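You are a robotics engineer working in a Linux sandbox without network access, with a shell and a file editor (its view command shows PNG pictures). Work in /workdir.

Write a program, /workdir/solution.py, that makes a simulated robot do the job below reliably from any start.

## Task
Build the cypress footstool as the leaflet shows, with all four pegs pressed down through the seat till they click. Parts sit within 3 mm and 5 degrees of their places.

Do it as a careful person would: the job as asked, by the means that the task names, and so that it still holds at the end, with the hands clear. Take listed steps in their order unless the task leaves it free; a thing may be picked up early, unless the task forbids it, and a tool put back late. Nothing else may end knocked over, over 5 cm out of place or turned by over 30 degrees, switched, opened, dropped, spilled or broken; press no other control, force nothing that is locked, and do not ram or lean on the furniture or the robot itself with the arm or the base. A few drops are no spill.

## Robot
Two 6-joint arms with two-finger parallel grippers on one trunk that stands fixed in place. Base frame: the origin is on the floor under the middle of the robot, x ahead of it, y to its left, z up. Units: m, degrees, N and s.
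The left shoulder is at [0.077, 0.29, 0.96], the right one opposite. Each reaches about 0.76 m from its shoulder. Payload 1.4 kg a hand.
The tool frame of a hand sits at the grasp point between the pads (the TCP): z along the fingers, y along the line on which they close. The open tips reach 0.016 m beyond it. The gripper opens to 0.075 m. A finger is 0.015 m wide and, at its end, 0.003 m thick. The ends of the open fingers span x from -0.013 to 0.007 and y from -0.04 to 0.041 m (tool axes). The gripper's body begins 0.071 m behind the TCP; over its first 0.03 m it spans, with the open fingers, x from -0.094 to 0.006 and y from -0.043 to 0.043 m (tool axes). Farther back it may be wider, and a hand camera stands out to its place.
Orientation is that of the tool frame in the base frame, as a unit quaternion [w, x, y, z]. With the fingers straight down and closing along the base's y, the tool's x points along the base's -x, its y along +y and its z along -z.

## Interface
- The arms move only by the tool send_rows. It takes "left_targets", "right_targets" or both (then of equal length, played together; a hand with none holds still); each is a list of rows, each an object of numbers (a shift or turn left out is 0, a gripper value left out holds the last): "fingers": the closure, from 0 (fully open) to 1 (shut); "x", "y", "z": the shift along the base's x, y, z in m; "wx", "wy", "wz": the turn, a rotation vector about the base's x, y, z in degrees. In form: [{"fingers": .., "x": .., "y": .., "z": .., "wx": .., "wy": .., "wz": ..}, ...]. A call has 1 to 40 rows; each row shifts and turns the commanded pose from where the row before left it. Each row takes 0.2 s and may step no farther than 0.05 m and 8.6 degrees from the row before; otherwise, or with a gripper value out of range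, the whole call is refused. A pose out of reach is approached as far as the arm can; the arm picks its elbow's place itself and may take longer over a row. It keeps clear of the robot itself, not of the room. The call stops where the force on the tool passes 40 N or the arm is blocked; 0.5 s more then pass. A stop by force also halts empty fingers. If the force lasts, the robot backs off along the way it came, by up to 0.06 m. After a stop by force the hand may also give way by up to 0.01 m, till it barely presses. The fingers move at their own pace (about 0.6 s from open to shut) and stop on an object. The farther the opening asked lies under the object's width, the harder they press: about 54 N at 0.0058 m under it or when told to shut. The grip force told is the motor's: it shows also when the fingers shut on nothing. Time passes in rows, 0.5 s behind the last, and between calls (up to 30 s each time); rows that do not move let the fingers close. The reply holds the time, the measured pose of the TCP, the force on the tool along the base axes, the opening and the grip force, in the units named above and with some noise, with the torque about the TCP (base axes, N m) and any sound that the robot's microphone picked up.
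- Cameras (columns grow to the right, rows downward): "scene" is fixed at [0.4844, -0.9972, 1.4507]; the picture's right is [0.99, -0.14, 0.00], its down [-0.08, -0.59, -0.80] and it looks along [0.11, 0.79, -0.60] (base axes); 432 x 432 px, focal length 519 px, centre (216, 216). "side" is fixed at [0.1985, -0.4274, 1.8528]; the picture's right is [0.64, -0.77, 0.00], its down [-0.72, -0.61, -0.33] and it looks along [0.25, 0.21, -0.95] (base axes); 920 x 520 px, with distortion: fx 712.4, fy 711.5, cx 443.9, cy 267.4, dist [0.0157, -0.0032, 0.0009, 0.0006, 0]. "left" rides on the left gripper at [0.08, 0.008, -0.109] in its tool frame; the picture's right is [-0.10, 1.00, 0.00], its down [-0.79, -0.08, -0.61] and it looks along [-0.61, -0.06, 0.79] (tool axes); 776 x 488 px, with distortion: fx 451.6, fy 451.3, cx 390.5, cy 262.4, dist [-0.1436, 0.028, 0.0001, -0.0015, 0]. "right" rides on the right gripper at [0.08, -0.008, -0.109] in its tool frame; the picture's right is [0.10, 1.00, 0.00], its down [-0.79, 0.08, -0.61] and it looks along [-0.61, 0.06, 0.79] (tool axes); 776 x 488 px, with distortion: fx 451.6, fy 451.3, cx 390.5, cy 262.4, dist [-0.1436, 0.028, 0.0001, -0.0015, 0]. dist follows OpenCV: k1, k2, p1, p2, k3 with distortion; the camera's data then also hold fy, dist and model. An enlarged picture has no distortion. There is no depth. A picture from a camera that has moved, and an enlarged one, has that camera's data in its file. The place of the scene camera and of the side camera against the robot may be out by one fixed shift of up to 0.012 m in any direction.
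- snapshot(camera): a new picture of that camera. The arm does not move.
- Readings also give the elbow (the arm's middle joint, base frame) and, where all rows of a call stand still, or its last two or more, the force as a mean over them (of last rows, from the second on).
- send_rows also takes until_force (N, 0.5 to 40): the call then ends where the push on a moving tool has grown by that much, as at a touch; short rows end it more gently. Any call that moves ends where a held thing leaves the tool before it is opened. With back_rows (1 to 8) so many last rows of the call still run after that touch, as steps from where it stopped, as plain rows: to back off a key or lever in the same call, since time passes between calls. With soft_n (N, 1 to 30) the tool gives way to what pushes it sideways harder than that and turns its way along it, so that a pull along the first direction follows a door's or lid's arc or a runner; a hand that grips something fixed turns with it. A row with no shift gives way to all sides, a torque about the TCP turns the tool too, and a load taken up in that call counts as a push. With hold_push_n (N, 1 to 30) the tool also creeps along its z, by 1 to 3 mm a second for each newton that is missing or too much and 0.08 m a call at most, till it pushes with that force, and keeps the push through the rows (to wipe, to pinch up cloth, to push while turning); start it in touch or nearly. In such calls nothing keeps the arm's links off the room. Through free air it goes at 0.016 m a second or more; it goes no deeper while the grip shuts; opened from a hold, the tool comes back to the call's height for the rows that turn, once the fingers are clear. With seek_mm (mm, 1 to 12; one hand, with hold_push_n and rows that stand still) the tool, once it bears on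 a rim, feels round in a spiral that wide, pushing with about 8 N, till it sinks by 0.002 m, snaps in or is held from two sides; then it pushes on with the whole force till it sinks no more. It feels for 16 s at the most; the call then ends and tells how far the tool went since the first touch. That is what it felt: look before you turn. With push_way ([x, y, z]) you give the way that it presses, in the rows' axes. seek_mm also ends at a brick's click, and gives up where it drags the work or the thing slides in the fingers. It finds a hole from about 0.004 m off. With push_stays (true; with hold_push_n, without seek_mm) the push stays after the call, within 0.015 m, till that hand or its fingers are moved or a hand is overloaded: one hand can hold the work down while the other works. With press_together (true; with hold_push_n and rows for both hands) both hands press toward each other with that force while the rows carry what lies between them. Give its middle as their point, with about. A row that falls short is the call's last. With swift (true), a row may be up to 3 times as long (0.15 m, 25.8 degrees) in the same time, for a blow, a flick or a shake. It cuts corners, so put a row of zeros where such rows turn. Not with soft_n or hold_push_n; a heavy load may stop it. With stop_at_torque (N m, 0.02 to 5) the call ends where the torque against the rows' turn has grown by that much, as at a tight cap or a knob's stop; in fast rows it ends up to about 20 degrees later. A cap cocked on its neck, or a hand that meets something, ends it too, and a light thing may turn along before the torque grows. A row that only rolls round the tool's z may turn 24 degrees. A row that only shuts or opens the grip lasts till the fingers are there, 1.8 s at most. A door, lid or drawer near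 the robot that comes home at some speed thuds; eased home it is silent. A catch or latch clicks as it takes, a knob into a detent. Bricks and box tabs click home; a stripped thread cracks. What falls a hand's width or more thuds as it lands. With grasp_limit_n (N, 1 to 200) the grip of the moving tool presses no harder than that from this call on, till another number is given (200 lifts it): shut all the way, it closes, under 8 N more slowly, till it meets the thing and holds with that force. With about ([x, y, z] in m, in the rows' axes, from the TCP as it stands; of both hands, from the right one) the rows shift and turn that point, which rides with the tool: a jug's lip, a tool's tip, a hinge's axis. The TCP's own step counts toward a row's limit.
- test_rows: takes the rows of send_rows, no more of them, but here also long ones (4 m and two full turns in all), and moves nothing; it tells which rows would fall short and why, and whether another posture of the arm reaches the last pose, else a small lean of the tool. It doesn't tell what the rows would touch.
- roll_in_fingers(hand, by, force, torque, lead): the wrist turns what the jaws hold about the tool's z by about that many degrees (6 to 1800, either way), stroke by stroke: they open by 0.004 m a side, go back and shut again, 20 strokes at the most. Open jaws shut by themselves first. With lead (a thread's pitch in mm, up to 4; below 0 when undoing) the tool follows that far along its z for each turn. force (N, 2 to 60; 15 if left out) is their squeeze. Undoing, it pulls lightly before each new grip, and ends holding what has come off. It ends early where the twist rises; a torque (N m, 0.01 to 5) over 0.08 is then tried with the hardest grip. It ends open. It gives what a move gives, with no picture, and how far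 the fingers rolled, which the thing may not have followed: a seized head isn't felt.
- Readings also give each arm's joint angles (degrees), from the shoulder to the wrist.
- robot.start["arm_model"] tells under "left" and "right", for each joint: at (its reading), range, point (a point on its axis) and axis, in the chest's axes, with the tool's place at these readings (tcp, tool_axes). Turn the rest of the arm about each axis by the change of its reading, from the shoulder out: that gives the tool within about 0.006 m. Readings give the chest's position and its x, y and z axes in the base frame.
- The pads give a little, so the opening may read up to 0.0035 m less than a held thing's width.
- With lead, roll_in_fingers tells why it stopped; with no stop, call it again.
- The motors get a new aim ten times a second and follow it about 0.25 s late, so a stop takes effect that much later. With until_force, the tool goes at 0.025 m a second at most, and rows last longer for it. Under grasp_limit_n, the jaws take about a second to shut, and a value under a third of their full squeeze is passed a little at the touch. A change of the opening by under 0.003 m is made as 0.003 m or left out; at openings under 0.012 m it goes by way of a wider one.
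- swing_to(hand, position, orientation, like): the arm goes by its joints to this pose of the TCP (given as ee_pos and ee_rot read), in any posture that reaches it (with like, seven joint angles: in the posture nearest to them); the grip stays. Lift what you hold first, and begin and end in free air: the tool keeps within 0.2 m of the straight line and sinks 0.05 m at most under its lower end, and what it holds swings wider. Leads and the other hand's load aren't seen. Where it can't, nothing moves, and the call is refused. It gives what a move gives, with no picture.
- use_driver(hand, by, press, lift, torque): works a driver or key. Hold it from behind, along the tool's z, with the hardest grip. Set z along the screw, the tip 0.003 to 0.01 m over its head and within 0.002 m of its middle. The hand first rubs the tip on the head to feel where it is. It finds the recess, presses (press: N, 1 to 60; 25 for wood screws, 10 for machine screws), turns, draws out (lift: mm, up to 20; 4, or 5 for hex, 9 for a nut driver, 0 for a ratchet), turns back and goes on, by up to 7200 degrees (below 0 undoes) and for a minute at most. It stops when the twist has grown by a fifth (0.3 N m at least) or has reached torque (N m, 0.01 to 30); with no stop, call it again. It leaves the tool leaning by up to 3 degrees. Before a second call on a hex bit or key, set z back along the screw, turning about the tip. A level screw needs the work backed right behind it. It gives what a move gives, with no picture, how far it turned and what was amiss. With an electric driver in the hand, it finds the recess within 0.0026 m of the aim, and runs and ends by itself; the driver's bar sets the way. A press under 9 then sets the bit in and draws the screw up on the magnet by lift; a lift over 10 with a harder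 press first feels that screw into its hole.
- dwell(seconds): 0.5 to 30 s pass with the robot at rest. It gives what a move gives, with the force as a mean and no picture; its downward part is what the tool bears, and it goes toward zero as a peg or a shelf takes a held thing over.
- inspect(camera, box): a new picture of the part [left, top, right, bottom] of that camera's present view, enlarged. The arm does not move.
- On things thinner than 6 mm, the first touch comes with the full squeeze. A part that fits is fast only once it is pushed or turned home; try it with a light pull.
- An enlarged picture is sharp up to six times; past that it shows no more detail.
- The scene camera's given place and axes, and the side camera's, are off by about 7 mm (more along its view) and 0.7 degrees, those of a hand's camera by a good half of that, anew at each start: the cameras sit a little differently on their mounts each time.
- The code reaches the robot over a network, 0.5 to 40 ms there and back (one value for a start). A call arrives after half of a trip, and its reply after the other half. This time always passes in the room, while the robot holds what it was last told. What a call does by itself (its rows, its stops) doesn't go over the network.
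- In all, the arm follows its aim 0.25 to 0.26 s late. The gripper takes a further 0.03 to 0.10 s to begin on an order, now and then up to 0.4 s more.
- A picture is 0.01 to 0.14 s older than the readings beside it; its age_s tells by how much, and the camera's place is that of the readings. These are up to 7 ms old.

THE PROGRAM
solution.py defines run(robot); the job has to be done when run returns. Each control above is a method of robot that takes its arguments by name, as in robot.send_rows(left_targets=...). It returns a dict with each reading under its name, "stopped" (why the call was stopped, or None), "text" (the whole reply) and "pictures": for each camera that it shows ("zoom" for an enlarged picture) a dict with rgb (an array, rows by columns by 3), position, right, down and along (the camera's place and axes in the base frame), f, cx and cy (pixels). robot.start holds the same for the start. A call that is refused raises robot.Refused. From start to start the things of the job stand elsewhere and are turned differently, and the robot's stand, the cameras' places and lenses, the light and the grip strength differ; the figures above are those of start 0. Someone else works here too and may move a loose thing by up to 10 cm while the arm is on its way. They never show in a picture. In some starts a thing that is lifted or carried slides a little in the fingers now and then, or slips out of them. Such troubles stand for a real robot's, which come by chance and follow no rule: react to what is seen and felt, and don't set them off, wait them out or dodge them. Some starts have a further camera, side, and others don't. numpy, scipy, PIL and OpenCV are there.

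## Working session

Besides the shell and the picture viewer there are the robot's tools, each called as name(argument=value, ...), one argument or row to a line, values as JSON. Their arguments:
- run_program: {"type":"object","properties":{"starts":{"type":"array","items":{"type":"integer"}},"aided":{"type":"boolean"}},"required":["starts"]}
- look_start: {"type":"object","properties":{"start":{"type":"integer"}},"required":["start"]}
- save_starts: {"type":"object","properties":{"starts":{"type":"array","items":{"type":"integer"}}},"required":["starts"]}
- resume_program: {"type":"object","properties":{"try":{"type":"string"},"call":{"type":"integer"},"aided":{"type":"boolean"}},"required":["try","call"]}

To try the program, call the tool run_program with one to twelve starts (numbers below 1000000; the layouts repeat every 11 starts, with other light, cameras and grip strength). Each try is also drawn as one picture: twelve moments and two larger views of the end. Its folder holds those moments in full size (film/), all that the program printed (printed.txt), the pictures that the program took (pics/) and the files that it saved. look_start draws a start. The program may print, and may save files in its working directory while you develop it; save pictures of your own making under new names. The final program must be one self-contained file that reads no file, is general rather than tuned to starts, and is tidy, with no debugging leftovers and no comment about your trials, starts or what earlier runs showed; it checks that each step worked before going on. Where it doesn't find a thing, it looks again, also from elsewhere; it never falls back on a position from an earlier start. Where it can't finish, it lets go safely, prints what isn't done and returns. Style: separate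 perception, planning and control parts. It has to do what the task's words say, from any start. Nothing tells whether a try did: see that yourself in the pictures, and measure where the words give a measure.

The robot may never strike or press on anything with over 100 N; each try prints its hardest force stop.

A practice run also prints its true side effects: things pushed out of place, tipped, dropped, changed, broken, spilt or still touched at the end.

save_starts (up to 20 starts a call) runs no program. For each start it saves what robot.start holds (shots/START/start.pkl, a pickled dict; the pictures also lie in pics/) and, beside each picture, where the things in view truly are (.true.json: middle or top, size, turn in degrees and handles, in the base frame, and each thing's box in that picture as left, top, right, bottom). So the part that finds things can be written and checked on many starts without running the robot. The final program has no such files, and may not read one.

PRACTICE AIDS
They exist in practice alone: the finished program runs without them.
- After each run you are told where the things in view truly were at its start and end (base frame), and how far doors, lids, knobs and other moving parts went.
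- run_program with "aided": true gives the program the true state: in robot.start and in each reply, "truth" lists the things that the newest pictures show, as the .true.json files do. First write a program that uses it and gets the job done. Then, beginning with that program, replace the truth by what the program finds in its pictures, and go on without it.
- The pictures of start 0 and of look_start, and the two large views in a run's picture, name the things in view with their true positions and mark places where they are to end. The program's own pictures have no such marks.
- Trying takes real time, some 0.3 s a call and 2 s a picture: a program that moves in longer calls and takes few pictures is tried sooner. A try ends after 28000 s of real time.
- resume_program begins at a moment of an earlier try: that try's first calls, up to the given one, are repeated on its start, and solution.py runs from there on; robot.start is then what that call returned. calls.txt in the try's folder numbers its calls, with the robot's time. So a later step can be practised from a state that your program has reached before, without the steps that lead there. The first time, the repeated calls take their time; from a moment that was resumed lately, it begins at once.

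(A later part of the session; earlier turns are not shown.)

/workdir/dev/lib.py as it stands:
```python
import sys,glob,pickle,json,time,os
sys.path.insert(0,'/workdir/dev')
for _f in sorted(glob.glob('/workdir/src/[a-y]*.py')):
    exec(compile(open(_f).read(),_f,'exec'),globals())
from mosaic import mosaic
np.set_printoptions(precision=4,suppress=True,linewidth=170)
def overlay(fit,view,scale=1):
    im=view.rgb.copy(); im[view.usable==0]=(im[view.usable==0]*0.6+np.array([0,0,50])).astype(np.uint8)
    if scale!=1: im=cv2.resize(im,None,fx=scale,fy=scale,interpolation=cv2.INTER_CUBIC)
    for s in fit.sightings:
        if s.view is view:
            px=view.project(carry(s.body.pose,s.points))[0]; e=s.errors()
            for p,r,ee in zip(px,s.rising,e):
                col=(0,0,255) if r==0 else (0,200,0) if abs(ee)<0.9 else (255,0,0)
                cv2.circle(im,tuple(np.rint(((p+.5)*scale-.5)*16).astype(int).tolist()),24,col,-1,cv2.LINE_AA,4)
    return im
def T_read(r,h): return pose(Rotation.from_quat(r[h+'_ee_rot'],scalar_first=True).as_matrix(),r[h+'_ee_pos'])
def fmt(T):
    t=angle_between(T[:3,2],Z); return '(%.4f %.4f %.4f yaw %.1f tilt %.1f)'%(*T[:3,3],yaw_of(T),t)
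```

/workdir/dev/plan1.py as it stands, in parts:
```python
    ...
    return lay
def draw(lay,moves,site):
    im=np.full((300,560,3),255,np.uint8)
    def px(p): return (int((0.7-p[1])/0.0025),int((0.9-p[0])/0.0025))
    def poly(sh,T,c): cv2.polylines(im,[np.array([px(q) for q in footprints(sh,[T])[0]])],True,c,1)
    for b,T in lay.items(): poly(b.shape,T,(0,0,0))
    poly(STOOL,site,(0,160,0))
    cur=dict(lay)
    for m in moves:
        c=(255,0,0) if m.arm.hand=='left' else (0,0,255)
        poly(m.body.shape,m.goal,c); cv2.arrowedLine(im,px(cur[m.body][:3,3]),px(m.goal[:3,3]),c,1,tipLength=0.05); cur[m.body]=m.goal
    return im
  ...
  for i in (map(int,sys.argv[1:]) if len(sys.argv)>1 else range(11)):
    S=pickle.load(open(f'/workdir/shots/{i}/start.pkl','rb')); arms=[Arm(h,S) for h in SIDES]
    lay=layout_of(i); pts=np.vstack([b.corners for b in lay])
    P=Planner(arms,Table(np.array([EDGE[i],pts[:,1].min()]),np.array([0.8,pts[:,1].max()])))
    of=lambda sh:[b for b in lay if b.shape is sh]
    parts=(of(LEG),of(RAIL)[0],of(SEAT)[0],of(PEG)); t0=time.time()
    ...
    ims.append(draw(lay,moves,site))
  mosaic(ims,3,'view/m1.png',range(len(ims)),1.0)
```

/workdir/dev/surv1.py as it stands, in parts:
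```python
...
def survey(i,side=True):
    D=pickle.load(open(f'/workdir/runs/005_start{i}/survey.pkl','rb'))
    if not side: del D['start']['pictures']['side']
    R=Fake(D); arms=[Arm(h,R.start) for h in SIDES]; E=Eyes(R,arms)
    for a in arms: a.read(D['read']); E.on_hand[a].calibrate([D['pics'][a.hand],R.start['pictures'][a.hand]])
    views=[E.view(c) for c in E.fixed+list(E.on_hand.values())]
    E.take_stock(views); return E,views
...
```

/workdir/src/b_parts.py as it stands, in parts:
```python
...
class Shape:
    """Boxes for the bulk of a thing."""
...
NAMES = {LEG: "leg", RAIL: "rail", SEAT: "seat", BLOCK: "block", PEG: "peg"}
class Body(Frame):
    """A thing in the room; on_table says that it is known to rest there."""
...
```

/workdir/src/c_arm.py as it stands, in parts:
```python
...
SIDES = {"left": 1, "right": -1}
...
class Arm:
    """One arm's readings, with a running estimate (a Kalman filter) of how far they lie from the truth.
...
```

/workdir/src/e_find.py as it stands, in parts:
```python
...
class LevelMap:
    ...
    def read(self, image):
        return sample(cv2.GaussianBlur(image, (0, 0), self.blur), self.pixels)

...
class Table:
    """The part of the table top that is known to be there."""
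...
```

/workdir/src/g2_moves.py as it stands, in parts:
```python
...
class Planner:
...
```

View /workdir/start0/pics/000_side.png

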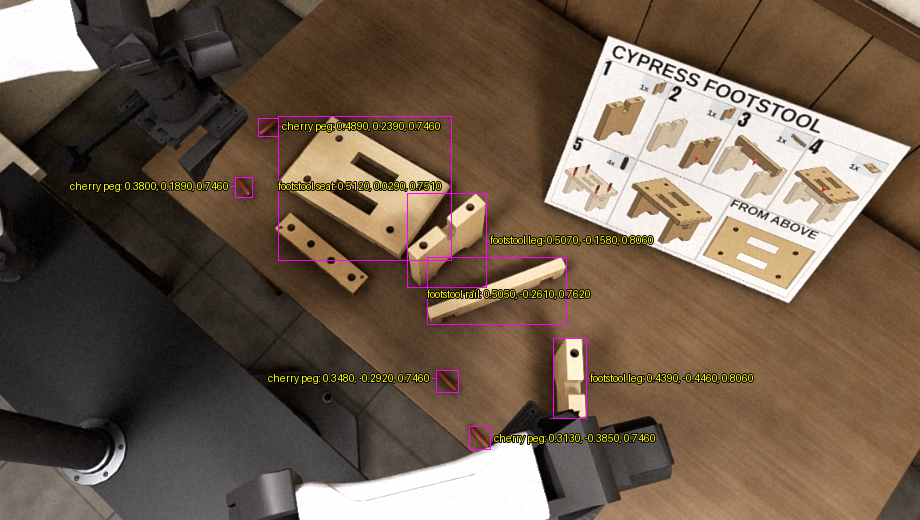

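View /workdir/view/m1.png

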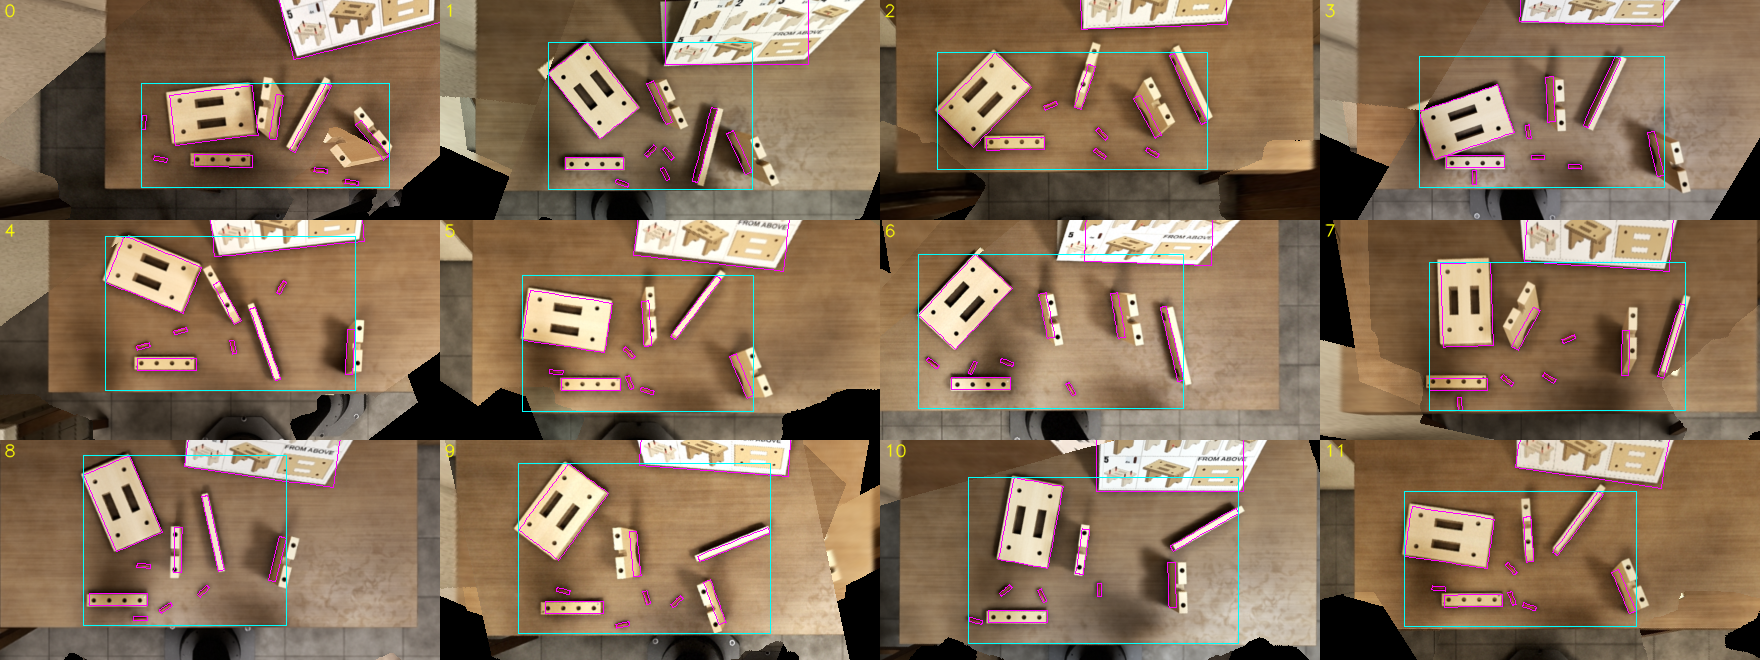

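View /workdir/view/m2.png

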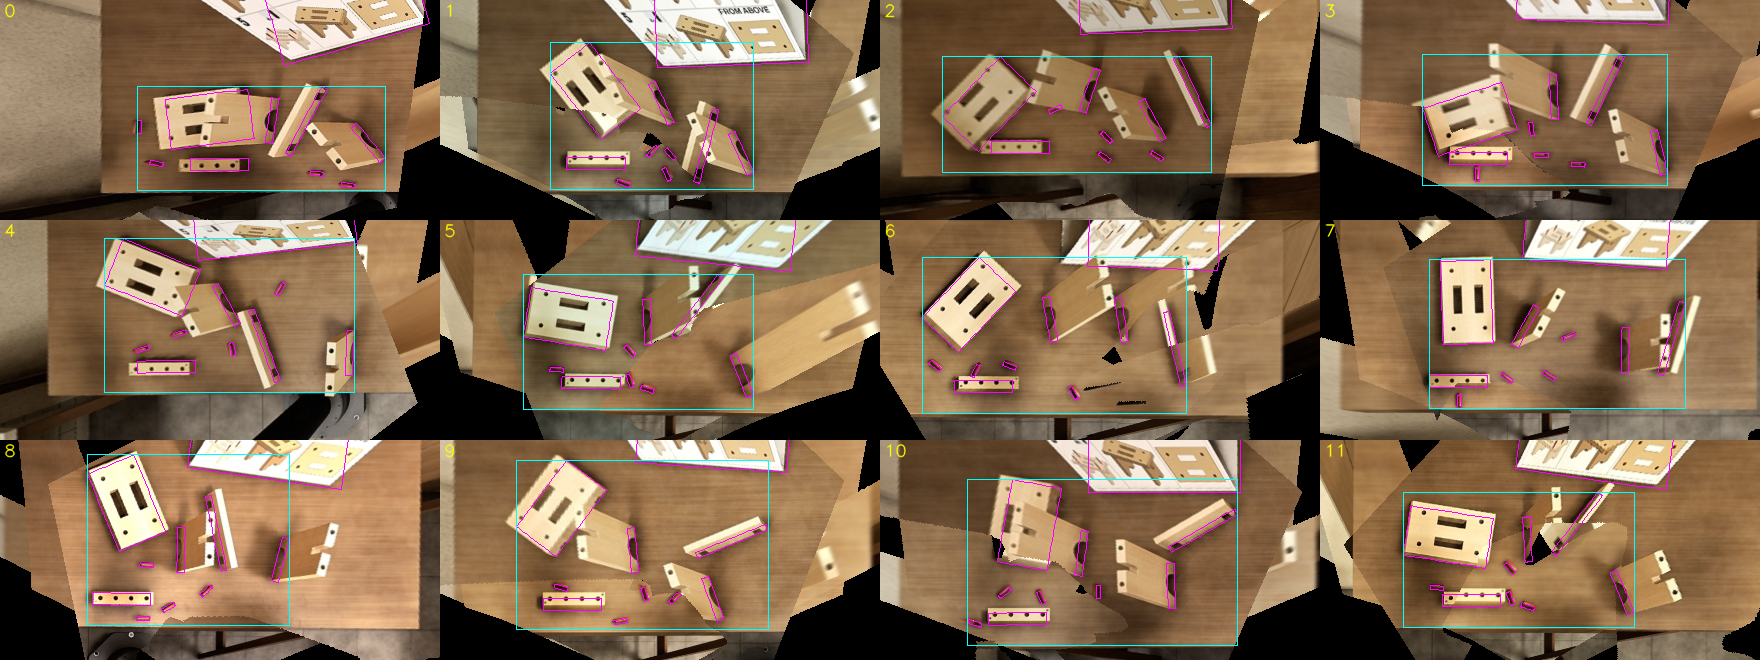

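```bash
cd /workdir && cat > /tmp/ed.py <<'EOF'
import re
s=open('dev/plan1.py').read()
a=s.index('BLK='); b=s.index('def draw')
s=s[:a]+'''SH={v:k for k,v in NAMES.items()}
def world_of(i):
    W=pickle.load(open(f'/workdir/dev/world{i}.pkl','rb')); lay={}
    for n,T in W['bodies']: lay[Body(SH[n],T)]=T
    if W['leaflet']: lay[Body(Shape(W['leaflet'][0]),W['leaflet'][1])]=W['leaflet'][1]
    S=pickle.load(open(f'/workdir/shots/{i}/start.pkl','rb')); arms=[Arm(h,S) for h in SIDES]
    for a,e in zip(arms,W['errors']): a.errors=e
    return lay,arms,Table(*W['table'])
'''+s[b:]
a=s.index("    S=pickle.load(open(f'/workdir/shots/{i}/start.pkl','rb')); arms=[Arm(h,S) for h in SIDES]\n    lay=layout_of"); b=s.index("    of=lambda")
s=s[:a]+"    lay,arms,table=world_of(i); P=Planner(arms,table)\n"+s[b:]
s=s.replace("'view/m1.png'","'view/m%s.png'%os.environ.get('M','1')")
open('dev/plan1.py','w').write(s)
EOF
python /tmp/ed.py; (V=1 M=1 OMP_NUM_THREADS=1 python dev/plan1.py 0 1 2 3 4 5 > /tmp/s1.txt 2>&1 & V=1 M=2 OMP_NUM_THREADS=1 python dev/plan1.py 6 7 8 9 10 16 > /tmp/s0.txt 2>&1; wait; cat /tmp/s1.txt /tmp/s0.txt | cut -c1-330 | awk '!/^\(/ || c++<25')
```

```text
(0.3800 -0.0250 0.7400 yaw 90.0 tilt 0.0) the seat cannot be moved out of the way
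(0.5000 -0.0250 0.7400 yaw 90.0 tilt 0.0) the seat cannot be moved out of the way
(0.5000 -0.0750 0.7400 yaw 90.0 tilt 0.0) the seat cannot be moved out of the way
(0.5000 0.0250 0.7400 yaw 90.0 tilt 0.0) the seat cannot be moved out of the way
(0.4600 -0.2250 0.7400 yaw 120.0 tilt 0.0) the rail cannot be moved out of the way
(0.4800 -0.3000 0.7400 yaw 105.0 tilt 0.0) the rail cannot be moved out of the way
(0.4400 -0.3500 0.7400 yaw 75.0 tilt 0.0) the rail cannot be moved out of the way
(0.4800 -0.3500 0.7400 yaw 75.0 tilt 0.0) the rail cannot be moved out of the way
(0.4800 -0.3500 0.7400 yaw 105.0 tilt 0.0) the rail cannot be moved out of the way
(0.4200 -0.2750 0.7400 yaw 105.0 tilt 0.0) no hand can bring the peg to its place
(0.5000 -0.1500 0.7400 yaw 90.0 tilt 0.0) the seat cannot be moved out of the way
(0.5000 0.0750 0.7400 yaw 90.0 tilt 0.0) the seat cannot be moved out of the way
(0.5000 -0.2000 0.7400 yaw 90.0 tilt 0.0) the seat cannot be moved out of the way
(0.4600 -0.1750 0.7400 yaw 45.0 tilt 0.0) the seat cannot be moved out of the way
(0.4400 -0.2250 0.7400 yaw 0.0 tilt 0.0) the rail cannot be moved out of the way
0 (0.4952 -0.2532 0.7400 yaw 81.0 14.6+1.1s 11 14.9 r leg(12,1.0) r rail(40,2.0) r seat(-12,1.4) l peg*(0,1.2) r peg(45,1.4) l peg*(0,1.2) r peg(45,1.4) r peg*(0,1.2) r peg(45,1.4) r peg*(0,1.2) r peg(45,1.6)
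(0.4600 -0.1250 0.7400 yaw 60.0 tilt 0.0) no hand can bring the rail to its place
(0.5200 0.0500 0.7400 yaw 90.0 tilt 0.0) the seat cannot be moved out of the way
(0.4800 0.2000 0.7400 yaw 90.0 tilt 0.0) the seat cannot be moved out of the way
(0.5200 0.1000 0.7400 yaw 90.0 tilt 0.0) the seat cannot be moved out of the way
(0.4600 -0.1250 0.7400 yaw 150.0 tilt 0.0) the rail cannot be moved out of the way
(0.5000 -0.1000 0.7400 yaw 75.0 tilt 0.0) no hand can bring the seat to its place
(0.4800 -0.1250 0.7400 yaw 120.0 tilt 0.0) the rail cannot be moved out of the way
(0.4600 -0.1250 0.7400 yaw 30.0 tilt 0.0) the rail cannot be moved out of the way
(0.5200 -0.1000 0.7400 yaw 120.0 tilt 0.0) the rail cannot be moved out of the way
(0.4800 0.1500 0.7400 yaw 90.0 tilt 0.0) the seat cannot be moved out of the way
1 (0.4200 -0.1250 0.7400 yaw 75.0 20.2+1.5s 11 14.2 r peg*(15,1.2) l peg*(28,1.3) l peg*(0,1.2) r leg(0,1.0) r leg(32,1.2) r rail(0,1.0) l seat(40,1.5) r peg(45,1.3) r peg(45,1.4) r peg(45,1.4) l peg(45,1.7)
2 (0.4400 0.0250 0.7400 yaw 90.0 10.8+1.1s 11 13.7 r peg*(0,1.2) r peg*(15,1.2) l peg*(28,1.4) r leg(12,1.0) l leg(32,1.2) r rail(22,1.1) l seat(12,1.0) r peg(45,1.4) l peg(45,1.4) l peg(45,1.4) r peg(45,1.5)
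3 (0.3800 -0.2000 0.7400 yaw 90.0 15.3+0.9s 10 13.1 r peg*(0,1.2) r leg(0,1.0) r leg(32,1.2) r rail(22,1.4) l seat(40,1.4) r peg(45,1.3) r peg(45,1.4) r peg(45,1.4) l peg*(28,1.3) r peg(45,1.6)
4 there is no place to build that the arms can serve 64.31926941871643
5 (0.3800 -0.1250 0.7400 yaw 90.0 10.1+1.0s 12 15.9 r peg*(0,1.2) r leg(0,1.0) l leg(32,1.2) r rail*(32,1.7) r rail(32,1.2) l seat(32,1.2) r peg(45,1.3) r peg(45,1.4) l peg*(0,1.5) l peg(45,1.4) l peg*(0,1.4) r peg(45,1.4)
6 (0.5000 0.0250 0.7400 yaw 90.0 11.5+0.4s 9 12.4 r leg(32,1.2) l leg(22,1.1) r rail(40,1.4) l seat(32,1.2) r peg(45,1.3) l peg(45,1.4) l peg(45,1.7) l peg*(0,1.3) l peg(45,1.6)
7 (0.3800 -0.2000 0.7400 yaw 90.0 13.7+0.9s 10 12.6 r peg*(0,1.2) r leg(12,1.0) l leg(22,1.1) r rail(0,1.0) l seat(40,1.4) r peg(45,1.3) r peg(45,1.4) l peg(45,1.7) l peg*(15,1.2) r peg(45,1.4)
8 (0.4600 -0.0500 0.7400 yaw 15.0 10.1+0.7s 9 12.4 r rail*(40,1.4) l leg(40,1.4) r leg(12,1.0) r rail(22,1.2) l seat(32,1.3) r peg(45,1.3) l peg(45,1.3) l peg(45,1.5) l peg(45,2.0)
9 (0.5000 0.0500 0.7400 yaw 90.0 12.5+1.1s 9 12.2 l leg(22,1.1) r leg(22,1.1) r rail*(0,1.2) l rail(32,1.2) l seat(32,1.3) r peg(45,1.3) l peg(45,1.3) r peg(45,1.5) l peg(45,2.1)
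10 (0.3800 -0.1500 0.7400 yaw 0.0 11.8+0.5s 9 11.6 r leg(12,1.0) l leg(22,1.1) r rail(22,1.2) l seat(40,1.4) r peg(45,1.3) l peg(45,1.4) r peg(45,1.6) l peg*(0,1.2) r peg(45,1.4)
16 (0.4400 -0.2000 0.7400 yaw 0.0 13.9+0.6s 11 14.9 r leg(12,1.2) l leg(32,1.2) r rail(40,1.7) l seat*(32,1.4) r seat(22,1.1) r peg(45,1.3) r peg(45,1.5) r peg*(0,1.2) r peg(45,1.4) l peg*(0,1.4) r peg(45,1.4)
```

```bash
cd /workdir && cat runs/005_start0/calls.txt | head -20; ls runs/005_start0 runs/005_start0/pics; cat runs/005_start0/pics/*right.json | head -30; cat dev/det1.py | head -20; cat dev/mosaic.py; python - <<'EOF'
import pickle
D=pickle.load(open('/workdir/runs/005_start0/survey.pkl','rb'))
print(D['read']['text']); print({k:v for k,v in D['read'].items() if k!='text'}); print(D['start'].keys())
EOF
cat shots/0/pics/*side.true.json | head -c 1200
```

```text
1 2.0 s send_rows
2 4.2 s send_rows
3 5.3 s dwell
4 5.3 s snapshot
5 5.3 s snapshot
6 5.4 s snapshot
7 5.5 s snapshot
runs/005_start0:
calls.txt
film
film.png
pics
printed.txt
solution.py
survey.pkl

runs/005_start0/pics:
000_left.json
000_left.png
000_right.json
000_right.png
000_scene.json
000_scene.png
000_side.json
000_side.png
005_scene.json
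005_scene.png
006_right.json
006_right.png
007_left.json
007_left.png
008_side.json
008_side.png
{"position": [0.1675, -0.4789, 1.1253], "right": [-0.0952, 0.9954, -0.0088], "down": [0.7889, 0.0808, 0.6092], "along": [0.6071, 0.051, -0.7929], "f": 451.6, "cx": 390.5, "cy": 262.4, "fy": 451.3, "dist": [-0.1436, 0.028, 0.0001, -0.0015, 0], "model": "radial", "age_s": 0.099}{"position": [0.1667, -0.4582, 1.0759], "right": [-0.6952, 0.7183, -0.0294], "down": [0.3699, 0.3924, 0.8421], "along": [0.6164, 0.5745, -0.5385], "f": 451.6, "cx": 390.5, "cy": 262.4, "fy": 451.3, "dist": [-0.1436, 0.028, 0.0001, -0.0015, 0], "model": "radial", "age_s": 0.122}from lib import *
def joints_of(r,h):
    s=SIDES[h]; q=np.delete(r[h+'_joint angles'],2); return np.array([-s*q[0],q[1],q[2]-90,q[3],s*(q[4]-90),-s*q[5]])
def mask(v,r):
    for h in SIDES:
        L=link_poses(h,joints_of(r,h)); w=r[h+'_width']
        for l in finger_lumps(w)+palm_lumps(w)+MOTOR_LUMPS+CAMERA_LUMPS: v.cover(carry(L[-1],l.reshape(-1,3)),0.008)
        for k,l in ARM_LUMPS.items(): v.cover(carry(L[k],l.reshape(-1,3)),0.012)
def truth(i):
    seen={}
    for f in glob.glob(f'/workdir/shots/{i}/pics/*.true.json'):
        for t in json.load(open(f))['things']: seen[(t['name'],tuple(t['centre']))]=t
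    return list(seen.values())
if __name__=='__main__':
  ims=[]
  for i in range(11):
    S=pickle.load(open(f'shots/{i}/start.pkl','rb')); tr=truth(i)
    for c in ['side','scene']:
        p=S['pictures'][c]; v=View(p,Frame(camera_pose(p))); mask(v,S); t0=time.time(); out=[]
        for name,sh,n in [('leg',LEG,4),('rail',RAIL,3),('seat',SEAT,2),('block',BLOCK,2)]:
import cv2,numpy as np,pickle,sys,glob
def mosaic(ims,cols,out,labels=None,scale=1.0):
    ims=[cv2.resize(i,None,fx=scale,fy=scale,interpolation=cv2.INTER_AREA if scale<1 else cv2.INTER_CUBIC) if scale!=1 else i for i in ims]
    h=max(i.shape[0] for i in ims); w=max(i.shape[1] for i in ims); rows=(len(ims)+cols-1)//cols
    o=np.zeros((rows*h,cols*w,3),np.uint8)
    for k,i in enumerate(ims):
        y,x=k//cols*h,k%cols*w; o[y:y+i.shape[0],x:x+i.shape[1]]=i
        if labels: cv2.putText(o,str(labels[k]),(x+4,y+16),0,0.55,(255,255,0),1,cv2.LINE_AA)
    cv2.imwrite(out,o[:,:,::-1])
clock: 5.3
left_ee_pos: [0.2299, 0.2995, 1.0004]
left_ee_rot: [0.148, 0.192, 0.97, -0.028]
left_contact_force: [0.7, -0.2, 0.6]
left_mean force: [0.2, -0.18, 0.22]
left_torque: [0.02, 0.04, -0.02]
left_width: 0.075
left_finger_force: 0.0
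left_joint angles: [-0.8, -28.2, 0.0, 120.3, 71.8, 83.4, -22.2]
left_elbow: [-0.045, 0.299, 1.1932]
right_ee_pos: [0.2495, -0.3807, 1.0009]
right_ee_rot: [0.161, -0.328, 0.929, 0.058]
right_contact_force: [1.0, -0.3, 0.4]
right_mean force: [0.34, -0.78, 0.33]
right_torque: [0.03, -0.05, -0.02]
right_width: 0.075
right_finger_force: 0.0
right_joint angles: [-26.8, -17.8, 0.0, 113.8, 75.7, 72.0, -64.3]
right_elbow: [0.0058, -0.273, 1.2111]
chest position: [0.0, -0.0, 0.9599]
chest axes: [[1.0, 0.0, 0.0], [0.0, 1.0, 0.0], [0.0, 0.0, 1.0]]
{'stopped': None, 'clock': 5.3, 'left_ee_pos': [0.2299, 0.2995, 1.0004], 'left_ee_rot': [0.148, 0.192, 0.97, -0.028], 'left_contact_force': [0.7, -0.2, 0.6], 'left_mean force': [0.2, -0.18, 0.22], 'left_torque': [0.02, 0.04, -0.02], 'left_width': 0.075, 'left_finger_force': 0.0, 'left_joint angles': [-0.8, -28.2, 0.0, 120.3, 71.8, 83.4, -22.2], 'left_elbow': [-0.045, 0.299, 1.1932], 'right_ee_pos': [0.2495, -0.3807, 1.0009], 'right_ee_rot': [0.161, -0.328, 0.929, 0.058], 'right_contact_force': [1.0, -0.3, 0.4], 'right_mean force': [0.34, -0.78, 0.33], 'right_torque': [0.03, -0.05, -0.02], 'right_width': 0.075, 'right_finger_force': 0.0, 'right_joint angles': [-26.8, -17.8, 0.0, 113.8, 75.7, 72.0, -64.3], 'right_elbow': [0.0058, -0.273, 1.2111], 'chest position': [0.0, -0.0, 0.9599], 'chest axes': [[1.0, 0.0, 0.0], [0.0, 1.0, 0.0], [0.0, 0.0, 1.0]], 'pictures': {}}
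dict_keys(['stopped', 'text', 'clock', 'left_ee_pos', 'left_ee_rot', 'left_contact_force', 'left_torque', 'left_width', 'left_finger_force', 'left_joint angles', 'left_elbow', 'right_ee_pos', 'right_ee_rot', 'right_contact_force', 'right_torque', 'right_width', 'right_finger_force', 'right_joint angles', 'right_elbow', 'chest position', 'chest axes', 'pictures', 'arm_model'])
{"time_s": 0.0, "things": [{"name": "footstool leg", "centre": [0.507, -0.158, 0.806], "size": [0.022, 0.135, 0.132], "yaw": -99.0, "tilt": 0, "foot_top_z": [0.74, 0.872], "box": [407, 193, 486, 287]}, {"name": "footstool leg", "centre": [0.439, -0.446, 0.806], "size": [0.022, 0.135, 0.132], "yaw": -51.0, "tilt": 0, "foot_top_z": [0.74, 0.872], "box": [553, 338, 586, 418]}, {"name": "footstool rail", "centre": [0.505, -0.261, 0.762], "size": [0.228, 0.018, 0.045], "yaw": -29.0, "tilt": 0, "foot_top_z": [0.74, 0.785], "box": [427, 257, 566, 324]}, {"name": "footstool seat", "centre": [0.512, 0.029, 0.751], "size": [0.25, 0.15, 0.022], "yaw": 97.0, "tilt": 0, "foot_top_z": [0.74, 0.762], "box": [278, 116, 451, 260]}, {"name": "cherry peg", "centre": [0.489, 0.239, 0.746], "size": [0.012, 0.012, 0.04], "yaw": -110.0, "tilt": 90, "foot_top_z": [0.74, 0.752], "box": [258, 118, 278, 136]}, {"name": "cherry peg", "centre": [0.348, -0.292, 0.746], "size": [0.012, 0.012, 0.04], "yaw": 176.0, "tilt": 90, "foot_top_z": [0.74, 0.752], "box": [436, 370, 458, 392]}, {"name": "cherry peg", "centre": [0.38, 0.189, 0.746], "size": [0.012, 0.012, 0.04], "yaw": -16.0, "tilt": 90, "foot_top_z": [0.74,
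```

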